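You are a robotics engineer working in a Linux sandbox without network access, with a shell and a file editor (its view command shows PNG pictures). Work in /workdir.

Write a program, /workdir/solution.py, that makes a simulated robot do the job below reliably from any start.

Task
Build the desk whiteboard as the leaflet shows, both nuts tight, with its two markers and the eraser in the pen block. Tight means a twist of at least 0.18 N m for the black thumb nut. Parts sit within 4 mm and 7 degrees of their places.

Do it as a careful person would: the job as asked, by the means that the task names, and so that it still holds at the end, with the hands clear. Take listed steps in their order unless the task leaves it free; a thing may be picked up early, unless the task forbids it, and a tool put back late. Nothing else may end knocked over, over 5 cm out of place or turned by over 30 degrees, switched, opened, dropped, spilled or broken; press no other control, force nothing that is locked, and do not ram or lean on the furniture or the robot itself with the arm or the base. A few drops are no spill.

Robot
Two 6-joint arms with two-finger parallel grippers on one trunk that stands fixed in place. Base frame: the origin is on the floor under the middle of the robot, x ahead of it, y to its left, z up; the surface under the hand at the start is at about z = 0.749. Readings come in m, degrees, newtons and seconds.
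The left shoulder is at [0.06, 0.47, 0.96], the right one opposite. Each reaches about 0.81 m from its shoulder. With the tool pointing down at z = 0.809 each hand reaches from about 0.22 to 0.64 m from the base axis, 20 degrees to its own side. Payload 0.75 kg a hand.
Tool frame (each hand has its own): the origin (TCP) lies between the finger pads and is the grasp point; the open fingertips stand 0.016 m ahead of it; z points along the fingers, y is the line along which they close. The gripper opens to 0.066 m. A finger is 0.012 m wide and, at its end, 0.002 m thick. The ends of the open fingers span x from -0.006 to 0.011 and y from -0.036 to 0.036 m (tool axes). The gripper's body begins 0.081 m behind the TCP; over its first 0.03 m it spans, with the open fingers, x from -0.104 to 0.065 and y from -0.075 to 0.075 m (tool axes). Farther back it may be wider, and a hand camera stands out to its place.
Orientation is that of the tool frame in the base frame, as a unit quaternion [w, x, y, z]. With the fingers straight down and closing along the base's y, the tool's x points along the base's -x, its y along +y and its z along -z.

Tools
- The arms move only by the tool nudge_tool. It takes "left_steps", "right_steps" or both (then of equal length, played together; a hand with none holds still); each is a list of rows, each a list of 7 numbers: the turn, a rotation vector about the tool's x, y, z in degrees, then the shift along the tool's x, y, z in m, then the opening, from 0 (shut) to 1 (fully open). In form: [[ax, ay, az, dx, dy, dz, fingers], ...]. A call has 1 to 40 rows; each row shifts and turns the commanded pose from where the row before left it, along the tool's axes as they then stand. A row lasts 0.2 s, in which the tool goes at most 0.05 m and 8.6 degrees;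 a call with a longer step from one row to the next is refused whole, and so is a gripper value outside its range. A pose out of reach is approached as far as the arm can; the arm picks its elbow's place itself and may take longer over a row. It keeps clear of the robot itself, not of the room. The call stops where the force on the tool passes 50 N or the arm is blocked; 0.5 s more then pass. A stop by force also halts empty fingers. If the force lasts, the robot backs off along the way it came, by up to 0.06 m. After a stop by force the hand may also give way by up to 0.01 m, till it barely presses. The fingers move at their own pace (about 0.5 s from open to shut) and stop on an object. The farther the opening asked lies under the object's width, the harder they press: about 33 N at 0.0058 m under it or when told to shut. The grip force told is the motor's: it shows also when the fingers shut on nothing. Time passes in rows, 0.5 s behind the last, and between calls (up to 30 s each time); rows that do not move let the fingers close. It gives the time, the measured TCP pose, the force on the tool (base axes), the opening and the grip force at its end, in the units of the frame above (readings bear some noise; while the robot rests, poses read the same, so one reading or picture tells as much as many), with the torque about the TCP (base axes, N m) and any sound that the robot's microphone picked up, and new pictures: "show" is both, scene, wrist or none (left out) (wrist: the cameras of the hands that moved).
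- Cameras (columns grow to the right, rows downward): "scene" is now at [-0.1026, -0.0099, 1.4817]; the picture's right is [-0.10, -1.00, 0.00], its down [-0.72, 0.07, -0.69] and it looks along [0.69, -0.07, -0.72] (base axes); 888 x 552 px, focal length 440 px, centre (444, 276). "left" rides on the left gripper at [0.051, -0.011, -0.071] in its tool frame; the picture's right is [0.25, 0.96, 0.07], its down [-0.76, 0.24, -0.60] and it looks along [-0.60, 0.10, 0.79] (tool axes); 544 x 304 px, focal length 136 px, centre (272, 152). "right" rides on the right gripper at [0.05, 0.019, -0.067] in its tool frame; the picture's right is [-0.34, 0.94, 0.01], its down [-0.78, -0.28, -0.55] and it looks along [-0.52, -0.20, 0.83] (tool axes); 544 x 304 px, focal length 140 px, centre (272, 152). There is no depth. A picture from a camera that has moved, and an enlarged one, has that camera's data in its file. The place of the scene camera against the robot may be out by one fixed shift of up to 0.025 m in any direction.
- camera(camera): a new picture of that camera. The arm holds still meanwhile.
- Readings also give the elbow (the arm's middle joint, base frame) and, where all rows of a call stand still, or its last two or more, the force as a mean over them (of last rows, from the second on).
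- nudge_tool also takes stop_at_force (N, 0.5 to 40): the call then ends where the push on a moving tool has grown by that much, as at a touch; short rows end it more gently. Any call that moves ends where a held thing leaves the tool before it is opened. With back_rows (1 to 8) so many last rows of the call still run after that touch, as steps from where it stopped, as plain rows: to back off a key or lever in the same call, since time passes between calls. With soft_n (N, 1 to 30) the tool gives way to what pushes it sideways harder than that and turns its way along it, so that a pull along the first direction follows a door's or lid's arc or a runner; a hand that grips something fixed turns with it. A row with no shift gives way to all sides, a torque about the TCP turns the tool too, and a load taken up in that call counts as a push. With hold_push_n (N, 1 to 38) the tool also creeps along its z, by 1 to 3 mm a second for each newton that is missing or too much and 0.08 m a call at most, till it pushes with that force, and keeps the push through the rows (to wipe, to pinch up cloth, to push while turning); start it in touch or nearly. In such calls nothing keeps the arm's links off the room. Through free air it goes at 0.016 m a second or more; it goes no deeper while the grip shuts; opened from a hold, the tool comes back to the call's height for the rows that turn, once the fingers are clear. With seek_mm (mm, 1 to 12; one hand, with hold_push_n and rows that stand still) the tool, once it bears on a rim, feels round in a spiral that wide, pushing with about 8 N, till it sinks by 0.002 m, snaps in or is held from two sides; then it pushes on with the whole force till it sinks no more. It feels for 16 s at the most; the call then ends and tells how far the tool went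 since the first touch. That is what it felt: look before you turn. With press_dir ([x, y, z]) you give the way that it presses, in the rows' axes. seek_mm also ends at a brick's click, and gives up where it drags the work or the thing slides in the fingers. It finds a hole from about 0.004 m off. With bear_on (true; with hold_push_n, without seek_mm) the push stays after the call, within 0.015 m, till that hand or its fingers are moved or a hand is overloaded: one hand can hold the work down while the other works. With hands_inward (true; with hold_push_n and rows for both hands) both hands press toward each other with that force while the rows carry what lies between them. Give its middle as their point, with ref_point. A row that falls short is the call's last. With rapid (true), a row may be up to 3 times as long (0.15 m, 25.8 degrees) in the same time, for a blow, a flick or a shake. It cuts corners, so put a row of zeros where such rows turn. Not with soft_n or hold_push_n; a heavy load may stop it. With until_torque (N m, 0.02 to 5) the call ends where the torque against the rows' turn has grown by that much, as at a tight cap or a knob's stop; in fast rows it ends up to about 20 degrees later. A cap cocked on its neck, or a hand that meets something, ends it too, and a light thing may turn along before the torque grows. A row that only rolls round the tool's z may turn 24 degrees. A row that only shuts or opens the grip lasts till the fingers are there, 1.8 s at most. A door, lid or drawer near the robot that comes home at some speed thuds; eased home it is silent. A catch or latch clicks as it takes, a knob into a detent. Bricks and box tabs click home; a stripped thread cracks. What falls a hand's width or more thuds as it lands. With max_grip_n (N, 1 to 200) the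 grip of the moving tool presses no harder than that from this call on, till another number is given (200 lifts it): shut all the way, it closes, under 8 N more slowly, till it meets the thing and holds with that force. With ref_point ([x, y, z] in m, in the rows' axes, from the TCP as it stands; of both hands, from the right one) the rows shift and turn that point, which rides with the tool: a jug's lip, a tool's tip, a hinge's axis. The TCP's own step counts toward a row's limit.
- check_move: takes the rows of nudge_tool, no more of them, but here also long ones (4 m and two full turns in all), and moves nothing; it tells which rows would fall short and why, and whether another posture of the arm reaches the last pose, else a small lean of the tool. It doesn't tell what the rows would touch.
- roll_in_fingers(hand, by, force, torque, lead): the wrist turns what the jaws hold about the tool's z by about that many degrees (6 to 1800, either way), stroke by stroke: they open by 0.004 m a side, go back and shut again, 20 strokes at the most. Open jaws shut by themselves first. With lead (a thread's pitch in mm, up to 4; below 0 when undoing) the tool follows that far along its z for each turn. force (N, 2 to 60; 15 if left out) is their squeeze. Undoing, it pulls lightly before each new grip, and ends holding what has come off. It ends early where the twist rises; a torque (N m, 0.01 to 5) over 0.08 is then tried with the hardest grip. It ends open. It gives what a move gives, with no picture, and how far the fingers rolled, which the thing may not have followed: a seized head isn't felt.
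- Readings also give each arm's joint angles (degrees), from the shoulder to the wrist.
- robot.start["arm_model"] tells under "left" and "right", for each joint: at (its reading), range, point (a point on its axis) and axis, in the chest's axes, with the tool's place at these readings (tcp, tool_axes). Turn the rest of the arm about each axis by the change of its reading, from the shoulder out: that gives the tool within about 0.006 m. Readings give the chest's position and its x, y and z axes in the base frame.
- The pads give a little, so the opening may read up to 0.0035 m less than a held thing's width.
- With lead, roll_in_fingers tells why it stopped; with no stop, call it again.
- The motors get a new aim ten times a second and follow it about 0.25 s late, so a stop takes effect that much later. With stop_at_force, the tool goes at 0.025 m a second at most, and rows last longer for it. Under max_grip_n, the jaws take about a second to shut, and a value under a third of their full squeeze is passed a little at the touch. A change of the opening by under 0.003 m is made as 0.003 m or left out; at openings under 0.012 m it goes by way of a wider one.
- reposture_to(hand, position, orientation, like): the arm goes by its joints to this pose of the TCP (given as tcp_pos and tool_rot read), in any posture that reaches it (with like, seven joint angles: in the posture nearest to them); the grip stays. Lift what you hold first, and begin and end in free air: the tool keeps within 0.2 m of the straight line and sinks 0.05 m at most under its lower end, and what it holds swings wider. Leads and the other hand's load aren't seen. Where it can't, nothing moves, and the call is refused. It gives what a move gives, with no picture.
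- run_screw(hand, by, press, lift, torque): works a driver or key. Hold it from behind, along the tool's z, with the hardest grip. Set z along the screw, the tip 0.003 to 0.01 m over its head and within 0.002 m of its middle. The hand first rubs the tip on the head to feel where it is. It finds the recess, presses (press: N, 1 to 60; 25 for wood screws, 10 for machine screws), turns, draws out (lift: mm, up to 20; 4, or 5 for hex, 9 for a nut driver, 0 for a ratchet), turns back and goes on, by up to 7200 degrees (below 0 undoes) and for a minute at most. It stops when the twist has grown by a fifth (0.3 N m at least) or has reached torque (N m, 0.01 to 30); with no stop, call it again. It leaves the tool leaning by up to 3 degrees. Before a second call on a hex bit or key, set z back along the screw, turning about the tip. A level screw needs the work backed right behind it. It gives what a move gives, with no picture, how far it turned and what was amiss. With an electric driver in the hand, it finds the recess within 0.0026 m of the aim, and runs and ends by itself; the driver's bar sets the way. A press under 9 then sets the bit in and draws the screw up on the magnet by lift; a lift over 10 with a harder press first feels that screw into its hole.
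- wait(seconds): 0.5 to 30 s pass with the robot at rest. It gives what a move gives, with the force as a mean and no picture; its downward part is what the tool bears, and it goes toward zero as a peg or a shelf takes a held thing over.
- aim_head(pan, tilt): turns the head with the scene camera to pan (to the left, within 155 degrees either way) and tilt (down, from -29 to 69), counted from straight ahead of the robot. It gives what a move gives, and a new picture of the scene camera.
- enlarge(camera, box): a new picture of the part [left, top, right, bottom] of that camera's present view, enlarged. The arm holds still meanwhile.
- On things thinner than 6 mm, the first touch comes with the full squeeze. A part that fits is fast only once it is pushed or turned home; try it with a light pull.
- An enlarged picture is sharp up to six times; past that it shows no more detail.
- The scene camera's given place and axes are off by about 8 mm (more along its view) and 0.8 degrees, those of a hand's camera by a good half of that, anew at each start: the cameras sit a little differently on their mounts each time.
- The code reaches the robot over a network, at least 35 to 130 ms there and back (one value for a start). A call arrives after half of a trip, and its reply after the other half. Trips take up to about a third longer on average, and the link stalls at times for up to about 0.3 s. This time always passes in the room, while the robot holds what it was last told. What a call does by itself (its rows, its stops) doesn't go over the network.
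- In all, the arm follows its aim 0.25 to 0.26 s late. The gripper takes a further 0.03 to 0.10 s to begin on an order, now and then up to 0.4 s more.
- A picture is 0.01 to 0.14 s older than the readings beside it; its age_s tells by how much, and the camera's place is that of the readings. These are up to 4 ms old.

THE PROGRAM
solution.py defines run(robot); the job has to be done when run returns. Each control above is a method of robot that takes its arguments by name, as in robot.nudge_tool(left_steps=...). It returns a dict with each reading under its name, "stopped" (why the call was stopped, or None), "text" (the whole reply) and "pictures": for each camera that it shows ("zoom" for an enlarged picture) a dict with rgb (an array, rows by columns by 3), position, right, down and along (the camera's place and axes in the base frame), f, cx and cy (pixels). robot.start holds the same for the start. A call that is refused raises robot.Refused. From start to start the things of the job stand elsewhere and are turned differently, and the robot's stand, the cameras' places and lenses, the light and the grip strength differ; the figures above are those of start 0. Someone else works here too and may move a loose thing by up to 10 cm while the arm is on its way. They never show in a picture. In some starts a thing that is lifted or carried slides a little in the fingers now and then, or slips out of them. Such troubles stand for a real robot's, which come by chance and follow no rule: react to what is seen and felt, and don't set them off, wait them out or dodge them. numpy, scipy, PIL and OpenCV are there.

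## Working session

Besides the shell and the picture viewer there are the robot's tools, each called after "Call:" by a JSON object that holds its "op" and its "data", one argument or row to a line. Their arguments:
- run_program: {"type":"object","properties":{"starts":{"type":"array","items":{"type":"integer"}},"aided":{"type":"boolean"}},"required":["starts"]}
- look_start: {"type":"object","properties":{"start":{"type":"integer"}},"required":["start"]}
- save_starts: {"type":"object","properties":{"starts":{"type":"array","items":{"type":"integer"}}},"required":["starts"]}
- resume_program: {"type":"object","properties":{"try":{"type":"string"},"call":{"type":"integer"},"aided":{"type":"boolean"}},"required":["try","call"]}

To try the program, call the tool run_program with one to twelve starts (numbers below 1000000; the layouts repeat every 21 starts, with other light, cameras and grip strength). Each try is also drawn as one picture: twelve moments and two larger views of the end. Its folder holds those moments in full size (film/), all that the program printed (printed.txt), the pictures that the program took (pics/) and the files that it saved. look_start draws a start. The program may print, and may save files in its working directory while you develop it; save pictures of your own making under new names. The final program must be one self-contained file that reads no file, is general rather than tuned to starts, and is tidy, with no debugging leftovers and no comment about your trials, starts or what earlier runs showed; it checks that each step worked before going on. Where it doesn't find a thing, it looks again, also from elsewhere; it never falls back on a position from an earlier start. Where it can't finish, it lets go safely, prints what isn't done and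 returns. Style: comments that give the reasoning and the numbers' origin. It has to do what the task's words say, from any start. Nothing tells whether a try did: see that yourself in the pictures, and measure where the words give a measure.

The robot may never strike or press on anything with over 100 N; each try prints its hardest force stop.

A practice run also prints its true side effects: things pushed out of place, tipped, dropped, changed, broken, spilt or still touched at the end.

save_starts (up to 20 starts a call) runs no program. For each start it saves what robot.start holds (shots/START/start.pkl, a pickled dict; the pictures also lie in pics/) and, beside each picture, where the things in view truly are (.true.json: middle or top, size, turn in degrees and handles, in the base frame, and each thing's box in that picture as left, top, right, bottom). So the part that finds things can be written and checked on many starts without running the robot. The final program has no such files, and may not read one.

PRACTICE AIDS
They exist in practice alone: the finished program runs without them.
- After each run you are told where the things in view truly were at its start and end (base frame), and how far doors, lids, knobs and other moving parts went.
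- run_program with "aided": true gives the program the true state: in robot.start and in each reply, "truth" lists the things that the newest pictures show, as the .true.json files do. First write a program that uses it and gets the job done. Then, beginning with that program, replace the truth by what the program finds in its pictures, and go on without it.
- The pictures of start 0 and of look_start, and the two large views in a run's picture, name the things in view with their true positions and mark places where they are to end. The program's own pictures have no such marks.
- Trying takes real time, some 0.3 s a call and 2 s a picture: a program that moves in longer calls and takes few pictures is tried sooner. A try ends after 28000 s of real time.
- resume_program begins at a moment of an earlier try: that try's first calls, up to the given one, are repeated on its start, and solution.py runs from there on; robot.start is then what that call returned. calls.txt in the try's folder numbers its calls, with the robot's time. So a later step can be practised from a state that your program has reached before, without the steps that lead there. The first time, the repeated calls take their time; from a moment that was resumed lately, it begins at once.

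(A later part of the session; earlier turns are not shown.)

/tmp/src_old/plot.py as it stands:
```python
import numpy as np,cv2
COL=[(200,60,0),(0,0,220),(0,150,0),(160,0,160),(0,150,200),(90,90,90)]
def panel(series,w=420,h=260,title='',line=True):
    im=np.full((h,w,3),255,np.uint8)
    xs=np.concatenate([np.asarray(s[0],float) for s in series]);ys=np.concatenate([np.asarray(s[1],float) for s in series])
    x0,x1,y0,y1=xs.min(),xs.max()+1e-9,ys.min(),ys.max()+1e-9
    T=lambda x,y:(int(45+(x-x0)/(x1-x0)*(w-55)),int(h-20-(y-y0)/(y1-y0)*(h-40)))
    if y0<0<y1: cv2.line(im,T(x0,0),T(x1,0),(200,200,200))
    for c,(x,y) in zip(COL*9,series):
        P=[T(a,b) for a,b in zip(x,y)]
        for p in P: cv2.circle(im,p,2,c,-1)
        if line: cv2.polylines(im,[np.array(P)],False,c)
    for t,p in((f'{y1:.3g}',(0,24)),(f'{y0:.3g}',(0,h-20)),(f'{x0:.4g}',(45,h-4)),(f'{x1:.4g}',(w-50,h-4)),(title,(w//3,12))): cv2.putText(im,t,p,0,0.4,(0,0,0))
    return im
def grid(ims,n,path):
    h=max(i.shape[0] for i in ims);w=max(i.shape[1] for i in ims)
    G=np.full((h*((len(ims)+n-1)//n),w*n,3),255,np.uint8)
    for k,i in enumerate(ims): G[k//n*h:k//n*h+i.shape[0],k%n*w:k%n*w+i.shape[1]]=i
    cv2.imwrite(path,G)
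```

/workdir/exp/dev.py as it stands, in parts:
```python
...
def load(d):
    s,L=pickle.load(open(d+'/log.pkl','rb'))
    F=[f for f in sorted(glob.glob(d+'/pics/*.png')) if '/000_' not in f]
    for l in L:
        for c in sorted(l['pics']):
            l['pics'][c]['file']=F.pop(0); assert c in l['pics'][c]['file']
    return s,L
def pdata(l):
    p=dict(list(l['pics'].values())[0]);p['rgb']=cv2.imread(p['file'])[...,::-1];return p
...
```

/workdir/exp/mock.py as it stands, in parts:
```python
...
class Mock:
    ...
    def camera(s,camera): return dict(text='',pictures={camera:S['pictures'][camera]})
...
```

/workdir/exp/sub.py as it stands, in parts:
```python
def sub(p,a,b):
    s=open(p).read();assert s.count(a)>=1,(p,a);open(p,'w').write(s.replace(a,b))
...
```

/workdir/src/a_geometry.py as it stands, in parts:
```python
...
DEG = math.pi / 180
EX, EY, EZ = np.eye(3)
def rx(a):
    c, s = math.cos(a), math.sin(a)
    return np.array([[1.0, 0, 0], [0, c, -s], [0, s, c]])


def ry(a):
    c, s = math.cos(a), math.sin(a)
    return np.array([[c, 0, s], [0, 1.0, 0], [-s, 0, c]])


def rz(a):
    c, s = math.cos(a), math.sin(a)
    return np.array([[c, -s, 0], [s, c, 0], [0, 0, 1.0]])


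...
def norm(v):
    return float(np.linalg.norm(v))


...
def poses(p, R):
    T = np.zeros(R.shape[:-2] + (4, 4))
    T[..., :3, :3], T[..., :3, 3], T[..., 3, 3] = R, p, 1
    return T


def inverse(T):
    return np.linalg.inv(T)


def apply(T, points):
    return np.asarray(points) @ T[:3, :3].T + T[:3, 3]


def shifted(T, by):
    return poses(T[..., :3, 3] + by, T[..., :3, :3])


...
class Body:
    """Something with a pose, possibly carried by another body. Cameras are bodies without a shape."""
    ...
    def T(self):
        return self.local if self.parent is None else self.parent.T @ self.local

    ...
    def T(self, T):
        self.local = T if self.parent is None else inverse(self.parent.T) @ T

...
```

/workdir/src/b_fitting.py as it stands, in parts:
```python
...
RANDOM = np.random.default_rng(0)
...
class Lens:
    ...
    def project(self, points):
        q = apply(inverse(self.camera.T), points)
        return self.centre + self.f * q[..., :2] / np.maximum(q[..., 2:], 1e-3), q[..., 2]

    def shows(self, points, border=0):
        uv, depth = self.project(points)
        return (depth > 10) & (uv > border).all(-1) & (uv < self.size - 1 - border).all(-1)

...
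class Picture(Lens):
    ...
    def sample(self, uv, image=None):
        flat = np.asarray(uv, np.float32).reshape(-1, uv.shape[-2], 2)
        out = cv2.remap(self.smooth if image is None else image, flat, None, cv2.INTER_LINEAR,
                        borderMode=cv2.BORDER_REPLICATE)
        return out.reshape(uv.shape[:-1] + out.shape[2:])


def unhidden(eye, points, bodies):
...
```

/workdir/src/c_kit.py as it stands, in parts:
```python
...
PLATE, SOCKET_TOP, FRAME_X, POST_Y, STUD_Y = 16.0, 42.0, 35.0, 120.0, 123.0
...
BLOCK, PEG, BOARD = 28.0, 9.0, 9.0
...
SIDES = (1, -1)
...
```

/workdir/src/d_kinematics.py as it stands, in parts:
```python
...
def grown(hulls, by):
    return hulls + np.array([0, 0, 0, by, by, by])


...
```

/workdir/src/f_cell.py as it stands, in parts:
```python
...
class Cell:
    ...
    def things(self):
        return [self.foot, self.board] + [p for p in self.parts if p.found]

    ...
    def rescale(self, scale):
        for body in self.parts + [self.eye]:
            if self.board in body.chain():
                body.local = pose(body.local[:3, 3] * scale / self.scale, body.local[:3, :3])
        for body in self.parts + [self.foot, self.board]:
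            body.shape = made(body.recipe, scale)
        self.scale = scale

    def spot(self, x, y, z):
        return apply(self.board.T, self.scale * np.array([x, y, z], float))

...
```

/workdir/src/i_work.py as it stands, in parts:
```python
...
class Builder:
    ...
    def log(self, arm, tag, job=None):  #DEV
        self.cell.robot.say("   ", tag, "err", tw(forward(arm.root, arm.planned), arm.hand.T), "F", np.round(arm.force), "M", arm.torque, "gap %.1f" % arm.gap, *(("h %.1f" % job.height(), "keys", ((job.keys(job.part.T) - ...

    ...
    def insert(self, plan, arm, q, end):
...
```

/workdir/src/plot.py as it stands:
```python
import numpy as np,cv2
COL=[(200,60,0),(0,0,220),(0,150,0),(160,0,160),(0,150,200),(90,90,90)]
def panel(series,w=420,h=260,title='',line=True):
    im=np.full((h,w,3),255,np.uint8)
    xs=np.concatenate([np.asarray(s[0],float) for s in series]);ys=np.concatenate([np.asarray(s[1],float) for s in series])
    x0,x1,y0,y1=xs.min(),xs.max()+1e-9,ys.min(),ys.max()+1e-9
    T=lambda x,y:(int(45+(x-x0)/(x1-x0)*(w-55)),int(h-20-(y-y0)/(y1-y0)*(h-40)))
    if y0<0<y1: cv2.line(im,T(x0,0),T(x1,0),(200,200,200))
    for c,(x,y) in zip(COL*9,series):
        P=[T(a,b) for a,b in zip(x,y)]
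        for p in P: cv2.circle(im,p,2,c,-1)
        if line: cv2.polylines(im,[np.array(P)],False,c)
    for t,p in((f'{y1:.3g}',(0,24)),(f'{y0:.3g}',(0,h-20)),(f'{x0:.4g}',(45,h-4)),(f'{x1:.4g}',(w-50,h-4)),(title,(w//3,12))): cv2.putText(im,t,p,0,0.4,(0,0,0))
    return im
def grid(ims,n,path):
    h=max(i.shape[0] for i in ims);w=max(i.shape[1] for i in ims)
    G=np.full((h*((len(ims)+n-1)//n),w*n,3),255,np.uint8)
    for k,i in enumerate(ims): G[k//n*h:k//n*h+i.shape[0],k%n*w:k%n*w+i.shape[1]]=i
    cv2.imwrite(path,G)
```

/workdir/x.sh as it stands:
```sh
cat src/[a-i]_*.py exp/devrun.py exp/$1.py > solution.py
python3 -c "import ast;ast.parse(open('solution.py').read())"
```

View /workdir/v/p.png

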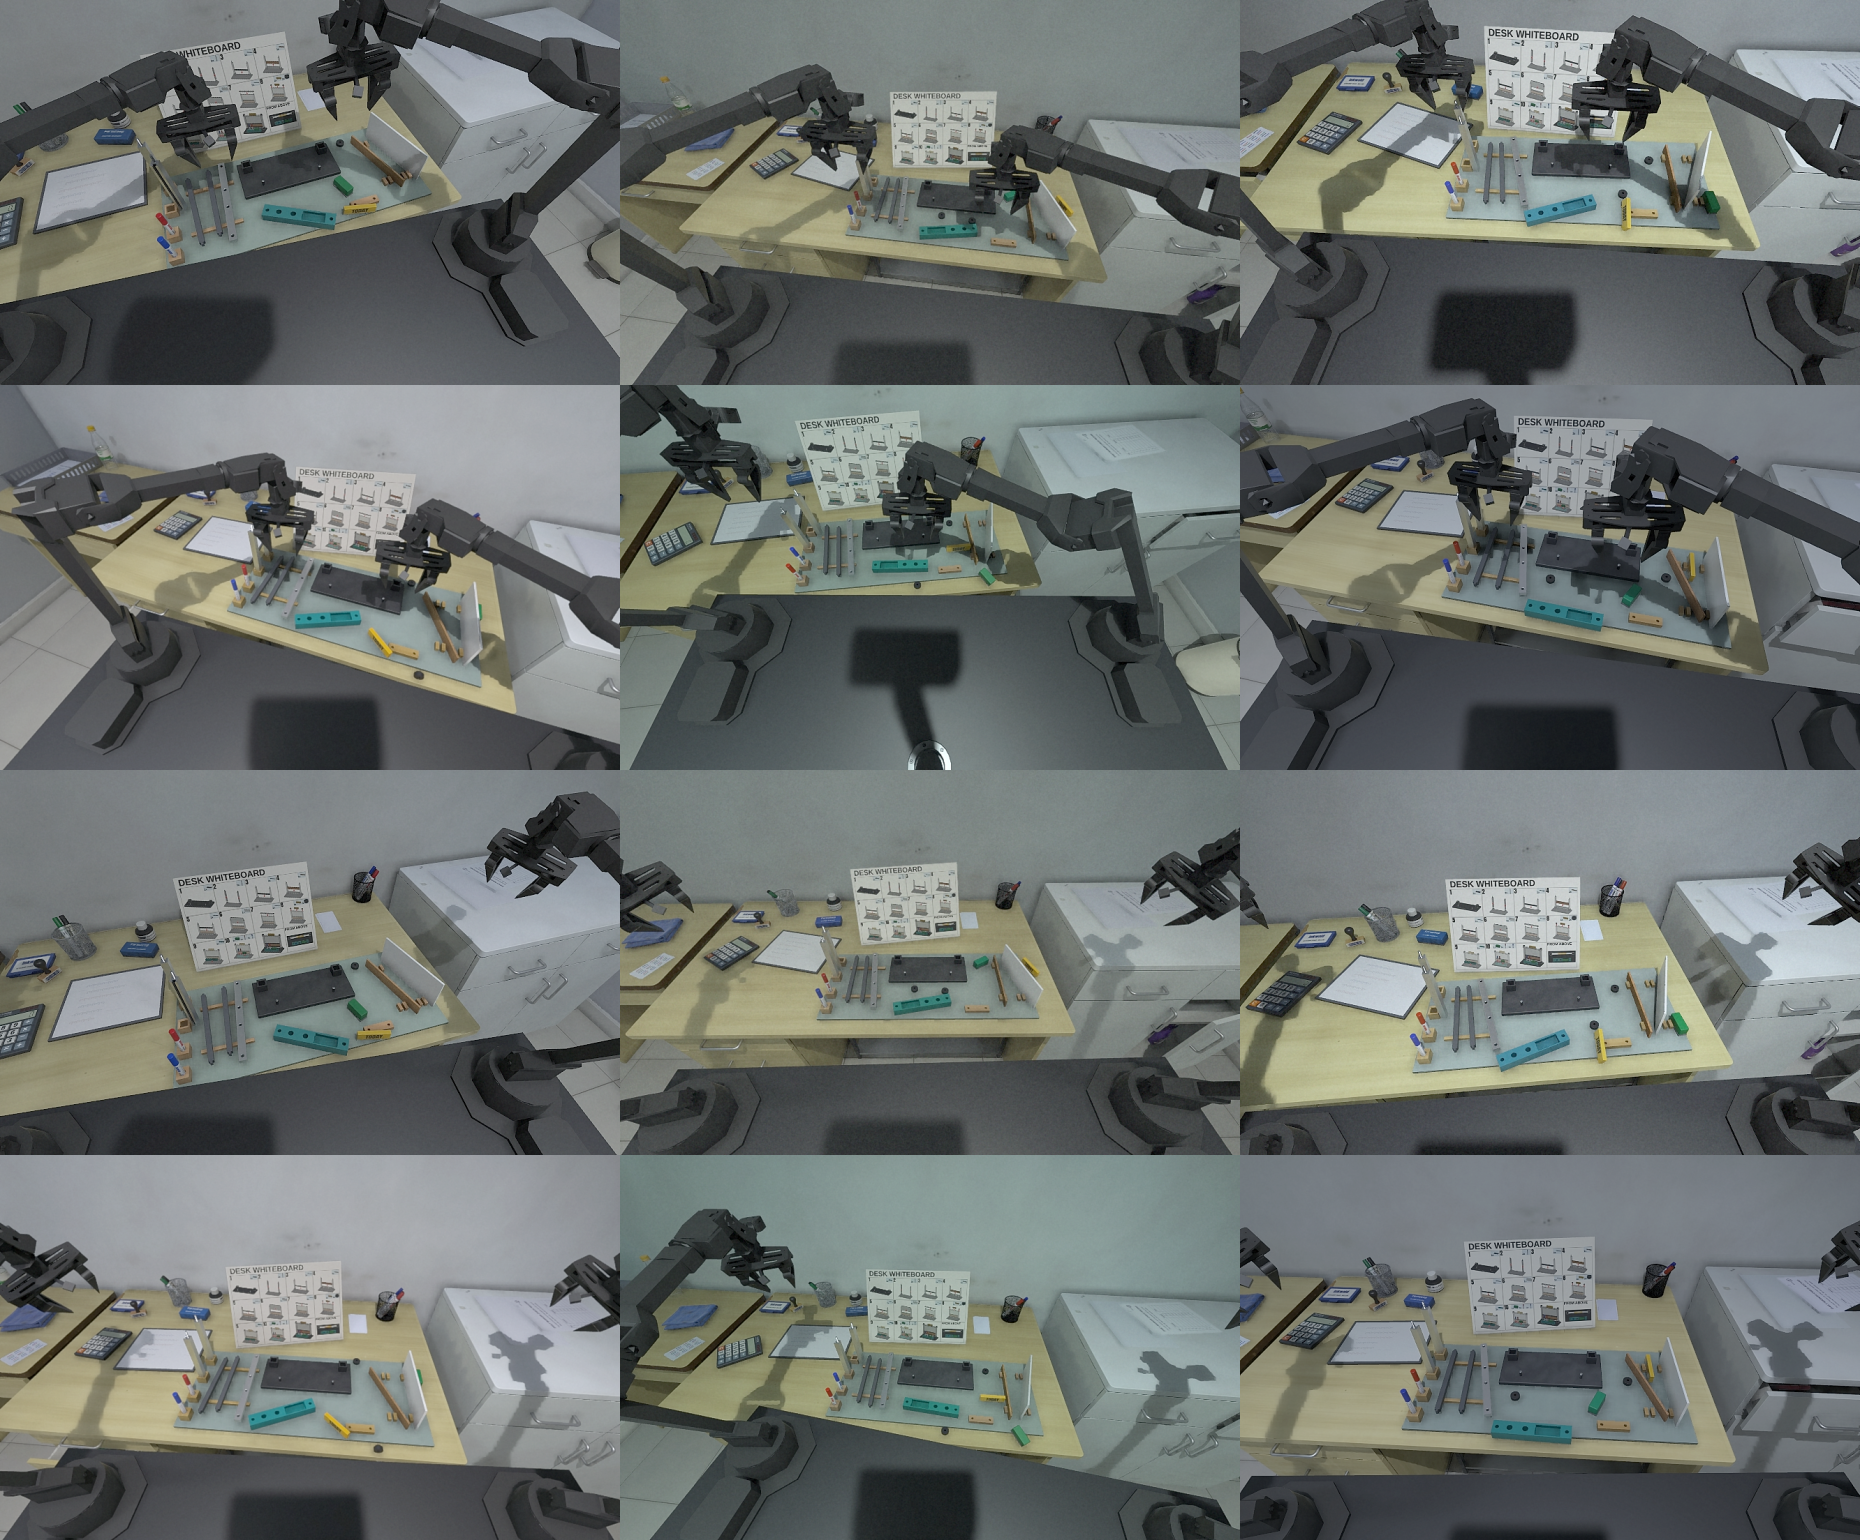

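```bash
cd /workdir && cat > exp/col.py <<'E'
exec(open('/workdir/exp/dev.py').read())
class Fake:
    def say(s,*a): print(*a)
    def fitlog(s,*a,**k): pass
    tag=''
def cell_of(n):
    d='/workdir/data/col/%d'%n;s,L=load(d);R=Fake();R.start=s
    class U(pickle.Unpickler):
        def persistent_load(_,k): return R if k=='robot' else globals()[k]
    c=U(open(glob.glob(d+'/state_cal*')[0],'rb')).load();c.rescale(c.scale)
    return c,s,L
def tagged(L,tag): return [pdata(l) for l in L if l['tag']==tag and l['pics']]
E
python3 - <<'E'
exec(open('/workdir/exp/col.py').read())
I=[]
for n in (42,45,46):
    c,s,L=cell_of(n)
    I+=[(255*(p['rgb'][...,::-1]/255.)**.7).astype(np.uint8) for p in tagged(L,'tiles')]
grid(I,2,'/workdir/v/p.png')
for n in range(42,62):
    c,s,L=cell_of(n);print(n,round(c.eye.lens.f),c.eye.T[:3,3].round(),[round(a.camera.lens.f) for a in c.arms],end=' | ')
E
```

```text
42 417 [-110.  -16. 1473.] [136, 151] | 43 370 [ -89.   -6. 1466.] [144, 148] | 44 434 [ -85.  -12. 1483.] [144, 134] | 45 387 [-103.    3. 1477.] [134, 124] | 46 339 [ -88.   22. 1467.] [122, 122] | 47 455 [-103.   -6. 1472.] [124, 127] | 48 431 [ -97.   18. 1464.] [150, 126] | 49 387 [ -89.    8. 1482.] [140, 126] | 50 402 [-111.  -27. 1463.] [138, 151] | 51 364 [ -90.   -2. 1471.] [138, 139] | 52 376 [-102.   -5. 1472.] [134, 140] | 53 452 [ -89.  -17. 1467.] [125, 134] | 54 415 [-102.  -12. 1463.] [124, 149] | 55 427 [-110.  -11. 1478.] [127, 147] | 56 371 [ -92.   -3. 1466.] [123, 133] | 57 386 [ -94.   10. 1477.] [150, 132] | 58 438 [ -97.   14. 1468.] [129, 139] | 59 389 [ -85.  -14. 1466.] [147, 123] | 60 420 [ -97.   -5. 1465.] [128, 129] | 61 432 [-110.  -24. 1452.] [130, 130] | 
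```

View /workdir/v/p.png

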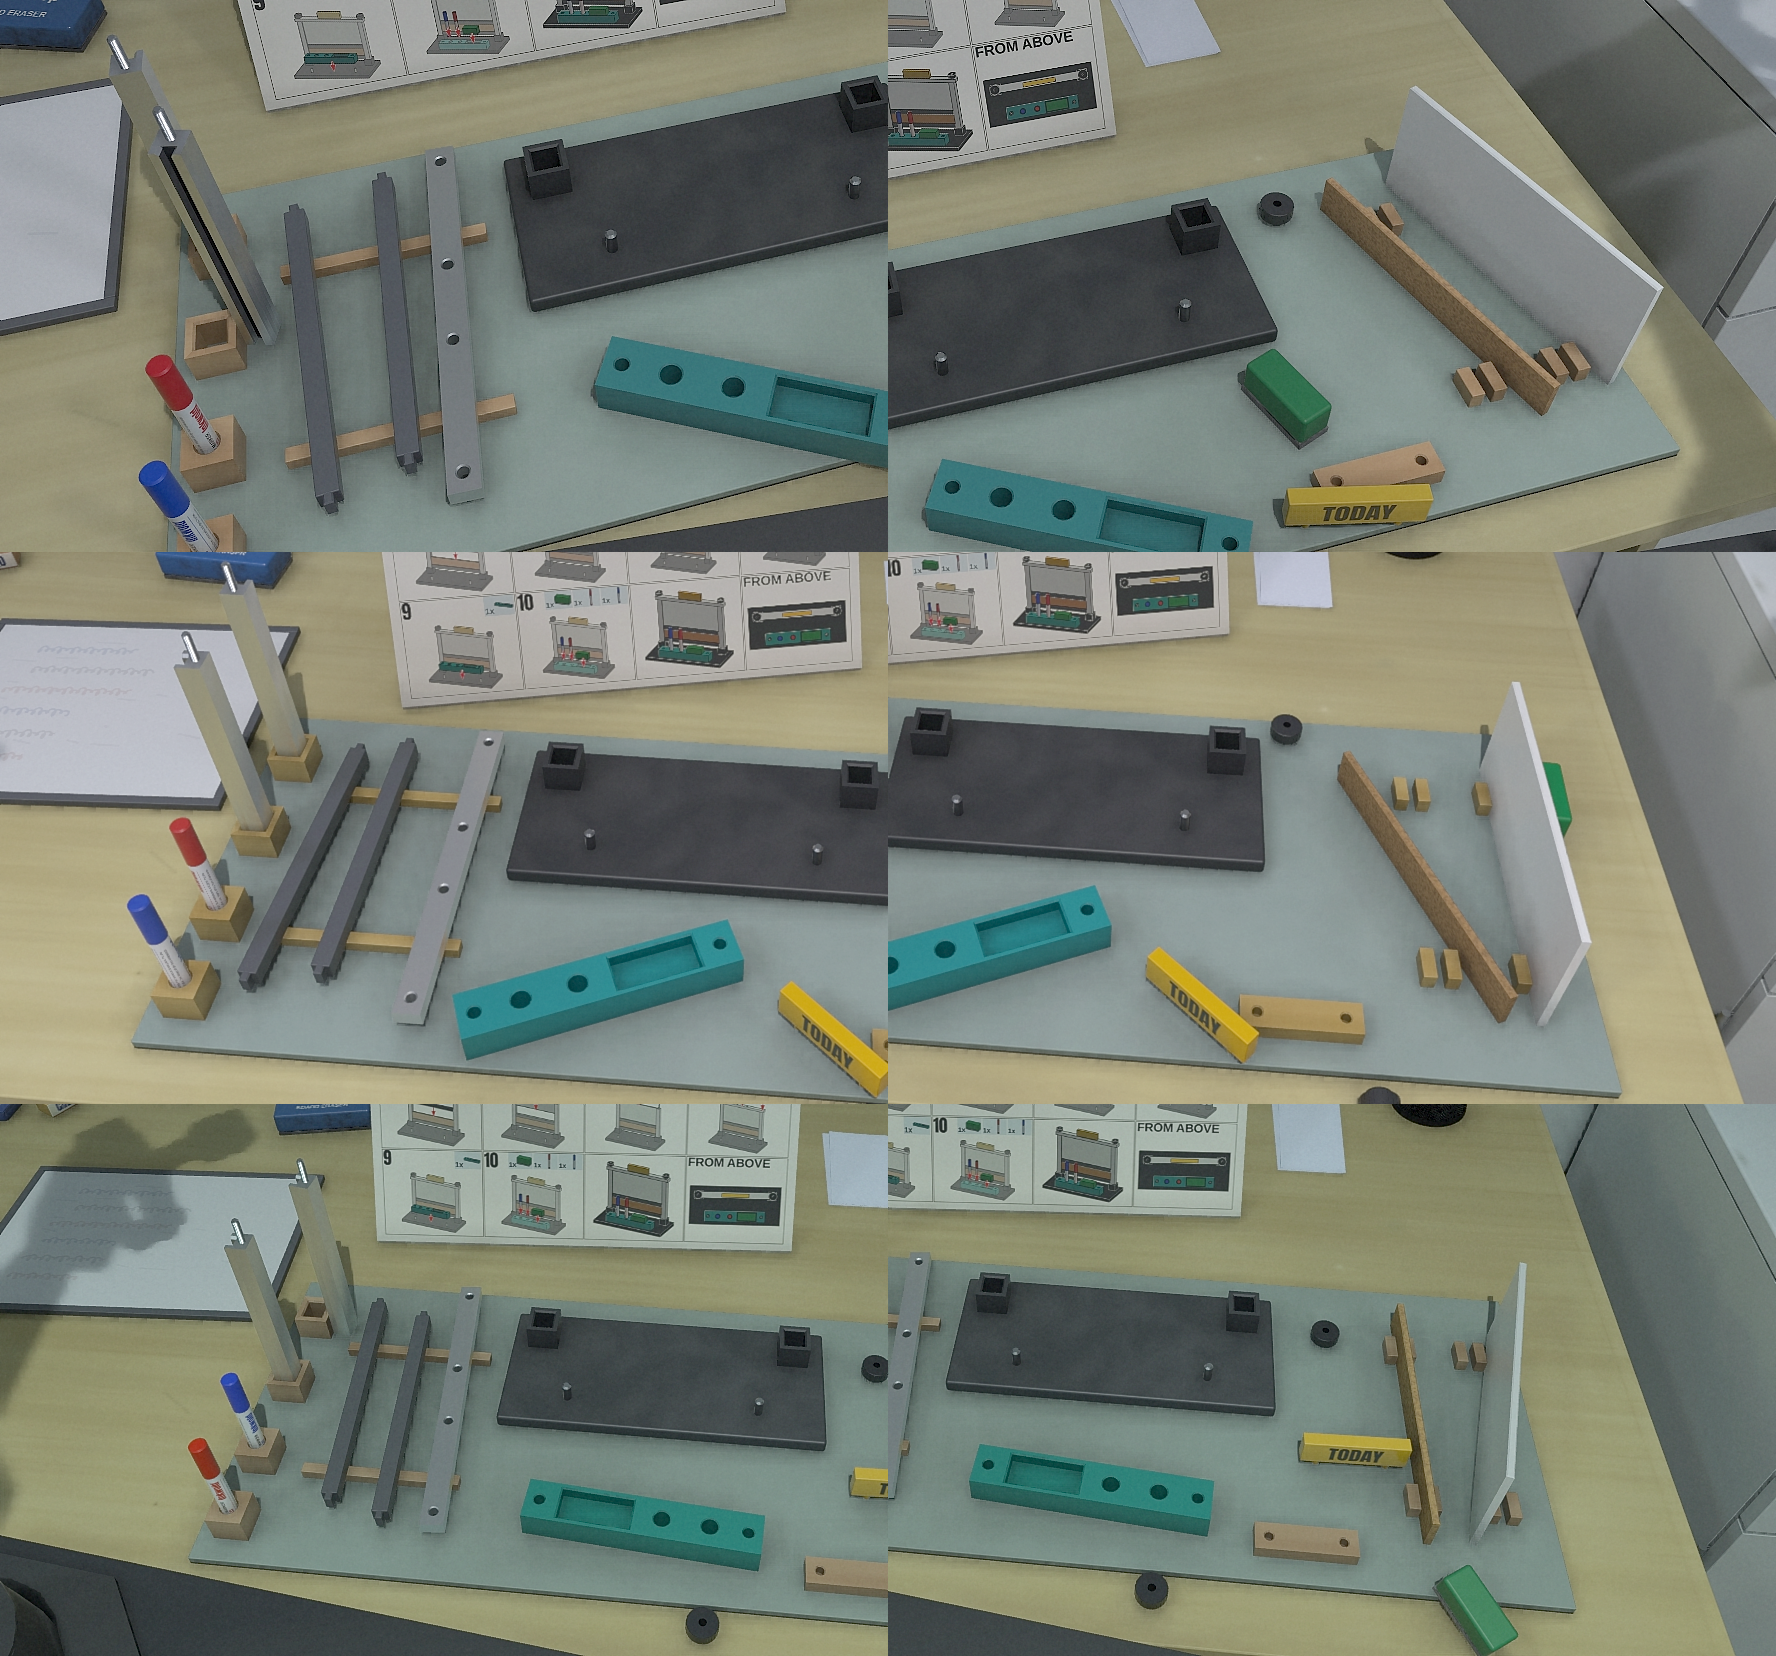

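```bash
cd /workdir && git init -q . 2>/dev/null; printf 'runs\ndata\nshots\npics\nv\nstart0\n__pycache__\n' > .gitignore; cd src && mv i_work.py j_work.py && mv h_jobs.py i_jobs.py && mv g_plan.py h_plan.py && cd .. && sed -i 's/\[a-i\]_/[a-k]_/' x.sh exp/*.py && git add -A >/dev/null 2>&1 && git -c user.name=me -c user.email=me@x commit -qm base; cat >> exp/col.py <<'E'
def mosaic_of(L,down=2):
    P=tagged(L,'mosaic');rgb=np.hstack([np.vstack([p['rgb'] for p in P[3*i:3*i+3]]) for i in range(4)])
    d=dict(P[0]);d['rgb']=cv2.resize(rgb,None,fx=1/down,fy=1/down,interpolation=cv2.INTER_AREA)
    for k in('f','cx','cy'): d[k]/=down
    return d
E
OMP_NUM_THREADS=1 python3 - <<'E'
exec(open('/workdir/exp/col.py').read())
S={}
def tone(rgb):
    l=np.log(rgb+8.);return np.stack([l[...,0]-l[...,1],l[...,2]-l[...,1],l[...,1]],-1)
for n in range(42,62):
    c,s,L=cell_of(n);p=Picture(mosaic_of(L),c.eye)
    if n==48: cv2.imwrite('/workdir/v/p.png',(255*(p.rgb[...,::-1]/255.)**.7).astype(np.uint8))
    pts=np.array([c.spot(x,y,0) for x in range(-210,100,15) for y in range(-370,380,15)]);pts=pts[unhidden(c.eye.T[:3,3],pts+.3*EZ,c.things())]
    ref=np.median(tone(p.sample(p.project(pts)[0])),axis=0);S.setdefault('ref',[]).append(ref[None])
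    S.setdefault('board',[]).append(tone(p.sample(p.project(pts)[0]))-ref)
    pts=np.array([c.spot(x,y,-9) for x in range(110,200,15) for y in range(-370,-200,15)]);S.setdefault('desk',[]).append(tone(p.sample(p.project(pts)[0]))-ref)
    for b in c.parts+[c.foot]:
        h=b.shape.hulls[1 if 'marker' in b.name else 0];pts=apply(b.T,h[:3]+RANDOM.uniform(-.6,.6,(200,3))*h[3:])
        pts=pts[unhidden(c.eye.T[:3,3],pts,[Body('x',o.shape,o.T,margin=1) for o in c.things() if o is not b])]
        if len(pts)>20: S.setdefault(b.name,[]).append(tone(p.sample(p.project(pts)[0]))-ref)
for k,v in S.items():
    a=np.vstack(v);m=np.array([np.median(x,axis=0) for x in v]);print('%-12s'%k,len(v),'med',np.median(m,axis=0),'lo',m.min(0),'hi',m.max(0),' px5',np.percentile(a,5,axis=0),'px95',np.percentile(a,95,axis=0))
E
```

```text
ref          20 med [-0.12 -0.04  4.73] lo [-0.2  -0.15  4.57] hi [-0.04  0.04  5.07]  px5 [-0.17 -0.15  4.62] px95 [-0.06  0.01  5.  ]
board        20 med [0. 0. 0.] lo [ 0.  0. -0.] hi [0. 0. 0.]  px5 [-0.01 -0.01 -0.39] px95 [0.03 0.01 0.13]
desk         20 med [ 0.19 -0.3   0.08] lo [ 0.14 -0.41 -0.06] hi [ 0.23 -0.24  0.2 ]  px5 [ 0.09 -0.39 -0.09] px95 [ 0.23 -0.1   0.2 ]
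post         39 med [ 0.14 -0.16 -0.13] lo [ 0.09 -0.28 -0.44] hi [ 0.19 -0.03  0.14]  px5 [ 0.08 -0.26 -0.44] px95 [ 0.17 -0.01  0.08]
rail         37 med [ 0.06  0.1  -0.61] lo [ 0.04  0.07 -0.79] hi [ 0.08  0.14 -0.45]  px5 [ 0.04  0.07 -0.79] px95 [ 0.09  0.13 -0.47]
cork         20 med [ 0.34 -0.4  -0.74] lo [ 0.26 -0.55 -1.02] hi [ 0.4  -0.29 -0.52]  px5 [ 0.26 -0.55 -1.04] px95 [ 0.4  -0.29 -0.36]
panel        20 med [ 0.07  0.02 -0.03] lo [ 0.04 -0.03 -0.28] hi [0.1  0.06 0.19]  px5 [ 0.04 -0.03 -0.26] px95 [0.11 0.06 0.17]
bar          20 med [ 0.08  0.06 -0.1 ] lo [ 0.06  0.04 -0.31] hi [0.1  0.08 0.06]  px5 [ 0.06  0.04 -0.34] px95 [0.1  0.08 0.05]
sign         15 med [ 0.3  -1.1  -0.09] lo [ 0.2  -2.06 -0.52] hi [ 0.36 -0.68  0.23]  px5 [ 0.07 -2.06 -1.02] px95 [ 0.36 -0.13  0.27]
block        19 med [-0.99  0.08 -0.17] lo [-1.35 -0.03 -0.35] hi [-0.69  0.22  0.03]  px5 [-1.36 -0.03 -0.86] px95 [-0.69  0.2   0.07]
blue marker  20 med [-0.16  0.95 -0.98] lo [-0.58  0.8  -1.14] hi [ 0.    1.16 -0.71]  px5 [-0.35  0.79 -1.14] px95 [-0.    1.15 -0.72]
red marker   20 med [ 1.28 -0.35 -1.21] lo [ 1.04 -0.97 -1.5 ] hi [ 1.53  0.16 -1.07]  px5 [ 1.03 -0.76 -1.49] px95 [ 1.51  0.05 -0.99]
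eraser       16 med [-1.05 -0.39 -0.14] lo [-1.46 -0.68 -0.29] hi [-0.81 -0.25 -0.  ]  px5 [-1.32 -0.67 -0.49] px95 [-0.72 -0.25 -0.01]
nut          30 med [ 0.08  0.09 -1.1 ] lo [ 0.05  0.04 -1.31] hi [ 0.1   0.14 -0.94]  px5 [ 0.04  0.04 -2.03] px95 [ 0.11  0.14 -0.94]
foot         20 med [ 0.08  0.09 -0.89] lo [ 0.05  0.07 -1.07] hi [ 0.1   0.11 -0.71]  px5 [ 0.05  0.06 -1.04] px95 [ 0.11  0.11 -0.71]
```

View /workdir/v/p.png

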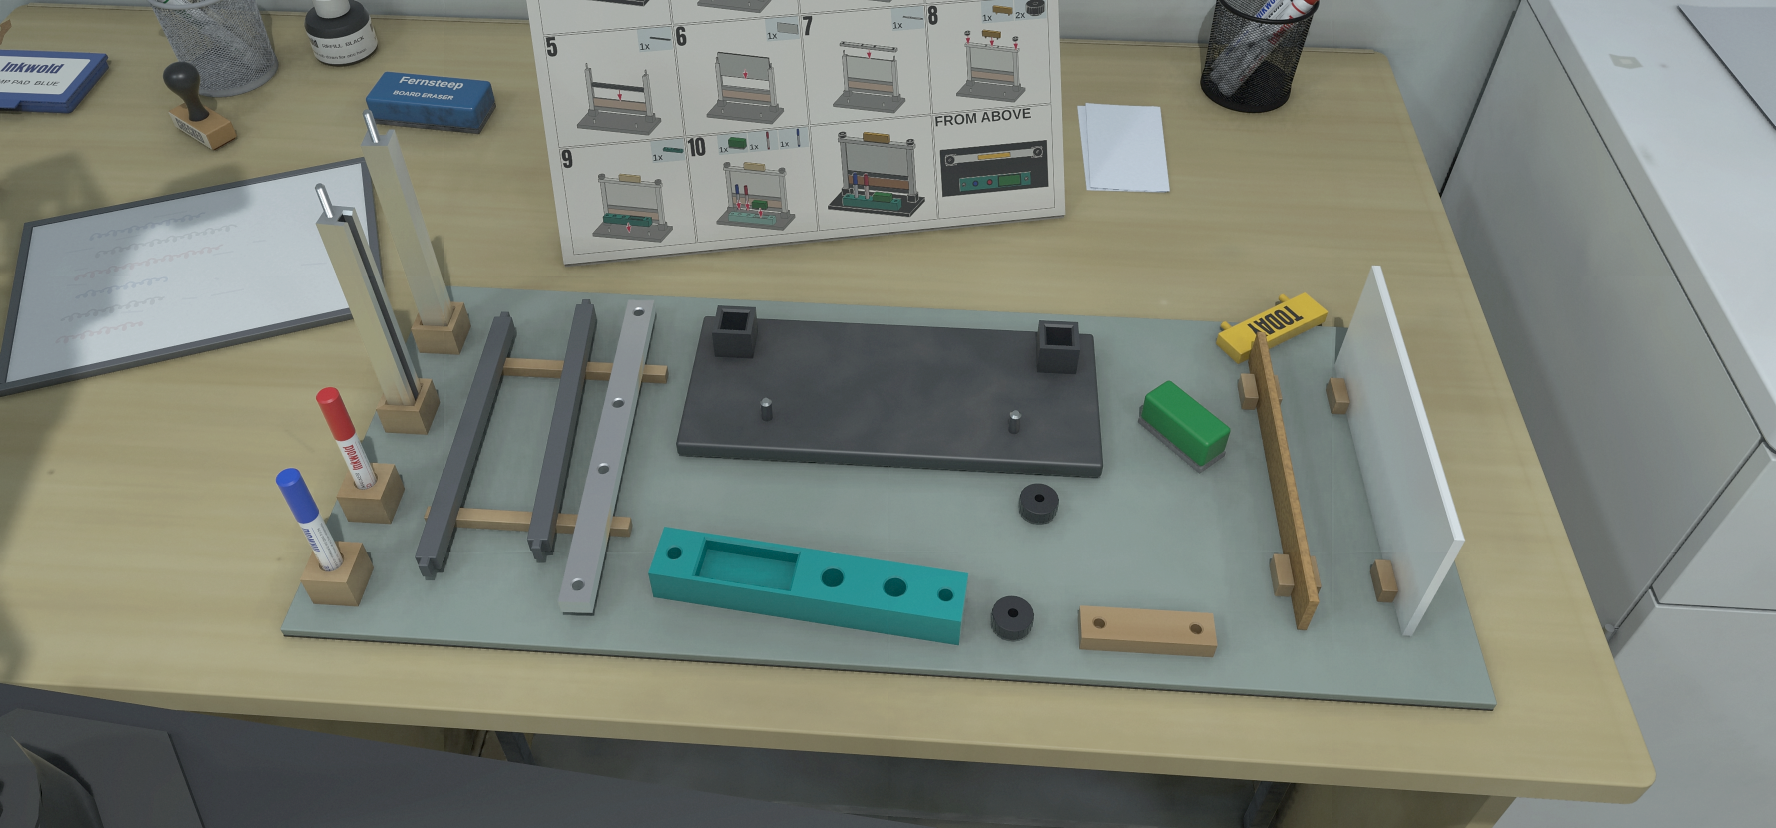

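```bash
cd /workdir && cat > src/g_finding.py <<'E'


# ----------------------------------------------------------------------------
# Finding things. Every way in which a part can lie on the desk is tried at
# every spot of its colour; the edges in the picture then pick among these.
# ----------------------------------------------------------------------------
# Ranges of log(red / green), log(blue / green) and log(green), less those of the framing board in the
# same picture, which takes out the light and the camera's cast. Twice as wide as the spread in pictures.
COLOURS = {"post": (0.03, 0.22, -0.32, 0.12, -0.9, 0.5), "rail": (0.02, 0.12, 0.04, 0.2, -1.4, -0.3),
           "cork": (0.2, 0.55, -0.75, -0.2, -1.5, 0), "panel": (0.02, 0.15, -0.08, 0.12, -0.6, 0.8),
           "bar": (0.02, 0.15, 0.015, 0.12, -0.8, 0.3), "sign": (0.05, 0.5, -4, -0.55, -1.2, 0.7),
           "block": (-3, -0.4, -0.14, 0.4, -1.4, 0.4), "eraser": (-3, -0.4, -1.5, -0.14, -1.2, 0.4),
           "nut": (-0.02, 0.17, -0.02, 0.22, -3, -0.7), "blue marker": (-1.2, 0.2, 0.55, 2, -1.8, -0.3),
           "red marker": (0.7, 2.5, -1.6, 0.4, -2.2, -0.6)}
STANDING, LYING, UPSIDE_DOWN, ON_END = np.eye(3), ry(90 * DEG), ry(math.pi), rx(90 * DEG)
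# The faces that a part may rest on, each with the turn (degrees) after which it looks the same again.
RESTS = {post_shape: [(STANDING, 90), (LYING, 360)], rail_shape: [(STANDING, 180)],
         cork_shape: [(STANDING, 180), (LYING, 180)], panel_shape: [(STANDING, 180), (LYING, 180)],
         bar_shape: [(STANDING, 180), (LYING, 180)], sign_shape: [(STANDING, 180), (LYING, 360)],
         nut_shape: [(STANDING, 1), (LYING, 360)], block_shape: [(STANDING, 180), (LYING, 360)],
         marker_shape: [(STANDING, 1), (LYING, 360)], eraser_shape: [(STANDING, 180), (LYING, 360), (ON_END, 360)]}
# Turns that hardly change a part's outline: a close look at groove, holes, pegs, collar or felt tells them apart.
LOOKALIKES = {post_shape: [rz(k * 90 * DEG) for k in (1, 2, 3)], rail_shape: [LYING], sign_shape: [UPSIDE_DOWN],
              nut_shape: [UPSIDE_DOWN], block_shape: [rz(math.pi), UPSIDE_DOWN, rx(math.pi)],
              eraser_shape: [LYING, UPSIDE_DOWN, LYING.T]}
DESK = (-300, 170, -480, 480)      # where parts may lie (x0, x1, y0, y1): 10 cm round the board, or to the desk's edge


def tones(rgb):
    red, green, blue = np.moveaxis(np.log(rgb + 8), -1, 0)
    return np.stack([red - green, blue - green, green], -1)


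def hull_corners(T, hull):
    return apply(T, hull[:3] + hull[3:] * np.array(list(itertools.product(SIDES, repeat=3))))


def core(part):
    """The box of a part that has its colour: its body, or a marker's cap."""
    return part.shape.hulls[int(part.recipe is marker_shape)]


class Clues:
    """The colours and edges in a picture, outside of the things that are known already."""

    BINS = 12

    def __init__(self, cell, picture, known):
        self.picture, eye = picture, picture.camera.T[:3, 3]
        spots = cell.spot(*np.mgrid[-210:100:15, -370:380:15, 1:2].reshape(3, -1))
        spots = spots[picture.shows(spots) & unhidden(eye, spots, known)]
        if len(spots) > 25:
            picture.camera.cast = np.median(tones(picture.sample(picture.project(spots)[0])), axis=0)
        self.tones = tones(cv2.blur(picture.smooth, (3, 3))) - picture.camera.cast
        self.covered = np.pad(np.zeros(picture.size[::-1] - 2, np.uint8), 1, constant_values=1)
        for body in known:
            for hull in body.shape.hulls[body in (cell.board, cell.foot):]:      # parts may lie on their plates
                uv, depth = picture.project(hull_corners(body.T, grown(hull, 0.7)))
                if depth.min() > 10:
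                    cv2.fillConvexPoly(self.covered, cv2.convexHull(np.rint(uv).astype(np.int32)), 1)
        self.distances = None

    def edge_distances(self):
        """For each direction of an edge, how far every pixel is from one."""
        if self.distances is None:
            image = cv2.GaussianBlur(self.picture.smooth, (0, 0), 0.8)
            dx, dy = (cv2.Sobel(image, cv2.CV_32F, *order) for order in ((1, 0), (0, 1)))
            limit = 8 * (2.5 + 2.2 * self.picture.grain)
            found = cv2.Canny((8 * dx).astype(np.int16), (8 * dy).astype(np.int16), limit, 2 * limit, L2gradient=True)
            v, u = np.nonzero(found & (self.covered == 0))
            slope = np.angle(-((dx[v, u] + 1j * dy[v, u]) ** 2).sum(1)) / (2 * math.pi) * self.BINS
            self.distances = np.zeros((self.BINS,) + found.shape, np.float32)
            for k in range(self.BINS):
                near = np.abs((slope - k + self.BINS / 2) % self.BINS - self.BINS / 2) < 0.95
                plain = np.ones_like(found)
                plain[v[near], u[near]] = 0
                self.distances[k] = cv2.distanceTransform(plain, cv2.DIST_L2, 3)
        return self.distances

    def pixels(self, q):
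        lens, depth = self.picture, np.maximum(q[2], 1)
        u, v = (np.clip(float(lens.f) * q[k] / depth + float(lens.centre[k] + 0.5), 0, lens.size[k] - 1).astype(np.int32)
                for k in (0, 1))
        return v * int(lens.size[0]) + u

    def in_camera(self, T, points, shift=1):
        C = (inverse(self.picture.camera.T) @ T)[:, :3].astype(np.float32)
        return C.transpose(1, 0, 2) @ np.column_stack([points, np.full(len(points), shift)]).T.astype(np.float32)

    def colour_map(self, part):
        """1 where a pixel has the part's colour, -1 where it has another, 0 where something known is in the way."""
        limits = np.array(COLOURS[part.name], float)
        match = cv2.inRange(self.tones, limits[::2], limits[1::2])
        match = cv2.morphologyEx(cv2.medianBlur(match, 3), cv2.MORPH_CLOSE, np.ones((7, 7), np.uint8))
        return np.where(self.covered, 0, np.where(match, 1, -1)).astype(np.int8).ravel()

    def colour(self, colours, T, points):
        return colours[self.pixels(self.in_camera(T, points))].mean(1)

    def edges(self, T, pieces, blur):
        """For each pose, the share of these edge pieces that have an edge within about blur mm."""
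        q, d = self.in_camera(T, pieces[:, :3]), self.in_camera(T, pieces[:, 3:6], 0)
        across = np.array([d[i] * q[j] - d[j] * q[i] for i, j in ((1, 2), (2, 0), (0, 1))])
        q += across * (pieces[:, 7].astype(np.float32) / np.sqrt((across * across).sum(0) + 1e-6))
        k = (np.arctan2(-across[0], across[1]) * (self.BINS / math.pi) + (self.BINS + 0.5)).astype(np.int32) % self.BINS
        off = self.edge_distances().reshape(self.BINS, -1)[k, self.pixels(q)] / (float(blur * self.picture.f) / q[2] + 0.5)
        return (1 / (1 + off ** 2) ** 2).mean(1)

    def resting_poses(self, cell, part, colours, area):
        """Poses on a grid over the area, fine enough for no edge to be more than about 2 mm off."""
        hull, found = core(part), []
        xy = np.mgrid[area[0]:area[1]:3.0, area[2]:area[3]:3.0].reshape(2, -1).T
        on_plate, on_board = ((np.abs(xy - b.shape.hulls[0, :2] / cell.scale) < b.shape.hulls[0, 3:5] / cell.scale).all(1)
                              for b in (cell.foot, cell.board))
        ground = cell.spot(*xy.T, PLATE * on_plate + BOARD * (on_board - 1.0))
        ends = hull[:3] + np.outer((-0.8, -0.4, 0.4, 0.8), hull[3:] * (np.arange(3) == hull[3:].argmax()))
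        for R, period in RESTS[part.recipe]:
            middles = ground + EZ * ((hull[:3] - part.shape.corners) @ R[2]).max()
            middles = middles[colours[self.pixels(self.in_camera(np.eye(4)[None], middles))[0]] > 0]
            for yaw in np.arange(0, period * DEG, 4 / np.linalg.norm((R * hull[3:])[:2])):
                T = poses(middles - rz(yaw) @ R @ hull[:3], np.broadcast_to(rz(yaw) @ R, (len(middles), 3, 3)))
                found.append(T[self.colour(colours, T, ends) > 0.2].astype(np.float32))
        return np.vstack(found)

    def candidates(self, cell, part, area, count=6):
        """The poses of the part that the picture favours most, all well apart."""
        hull, colours, pieces = core(part), self.colour_map(part), part.shape.pieces
        inside = hull[:3] + hull[3:] * RANDOM.uniform(-0.8, 0.8, (24, 3))
        odds = 1 / np.sqrt(pieces[:, 14])
        pieces = pieces[RANDOM.choice(len(pieces), 160, p=odds / odds.sum())]
        T = self.resting_poses(cell, part, colours, area)
        globals().get("COUNTS", []).append(len(T))  #DEV
        if not len(T):
            return []
        for few, keep in ((20, 20000), (80, 300)):
            score = np.concatenate([self.edges(T[k:k + 2000], pieces[:few], 3.5) for k in range(0, len(T), 2000)])
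            T = T[np.argsort(-score)[:keep]]
        T = self.apart(T.astype(float), part, 5, 40)
        # A part may also lean on something, so each of these is let climb in all directions.
        steps = np.r_[1, 1, 0.3, np.minimum(1 / np.hypot(hull[[4, 5, 3]], hull[[5, 3, 4]]), 0.06)]
        for blur in (4, 4, 3, 3, 2, 2, 1.5, 1.5):
            move = RANDOM.normal(size=(16, len(T), 6)) * steps * 0.45 * blur * (RANDOM.random((16, len(T), 6)) < 0.6)
            move[0] = 0
            R = Rotation.from_rotvec(move[..., 3:].reshape(-1, 3)).as_matrix().reshape(16, -1, 3, 3)
            tried = shifted(T @ poses(hull[:3] - R @ hull[:3], R), move[..., :3]).reshape(-1, 4, 4)
            score = (self.edges(tried, pieces, blur) + 0.15 * self.colour(colours, tried, inside)).reshape(16, -1)
            T = tried.reshape(16, -1, 4, 4)[score.argmax(0), range(len(T))]
        return self.apart(T[np.argsort(-score.max(0))], part, 5, count)

    @staticmethod
    def apart(T, part, by, count):
        corners, kept = T[:, :3, :3] @ part.shape.corners.T + T[:, :3, 3:], []
        left = np.arange(len(T))
        while len(left) and len(kept) < count:
            kept.append(left[0])
            left = left[np.linalg.norm(corners[left] - corners[left[0]], axis=1).max(1) > by]
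        return T[kept]
E
python3 - <<'E'
import sys;sys.path.insert(0,'/workdir/exp')
print(open('/workdir/exp/sub.py').read())
E
```

```text
def sub(p,a,b):
    s=open(p).read();assert s.count(a)>=1,(p,a);open(p,'w').write(s.replace(a,b))
def between(p,a,b,new):
    s=open(p).read();i=s.index(a);j=s.index(b,i) if b else len(s);open(p,'w').write(s[:i]+new+s[j:])
```

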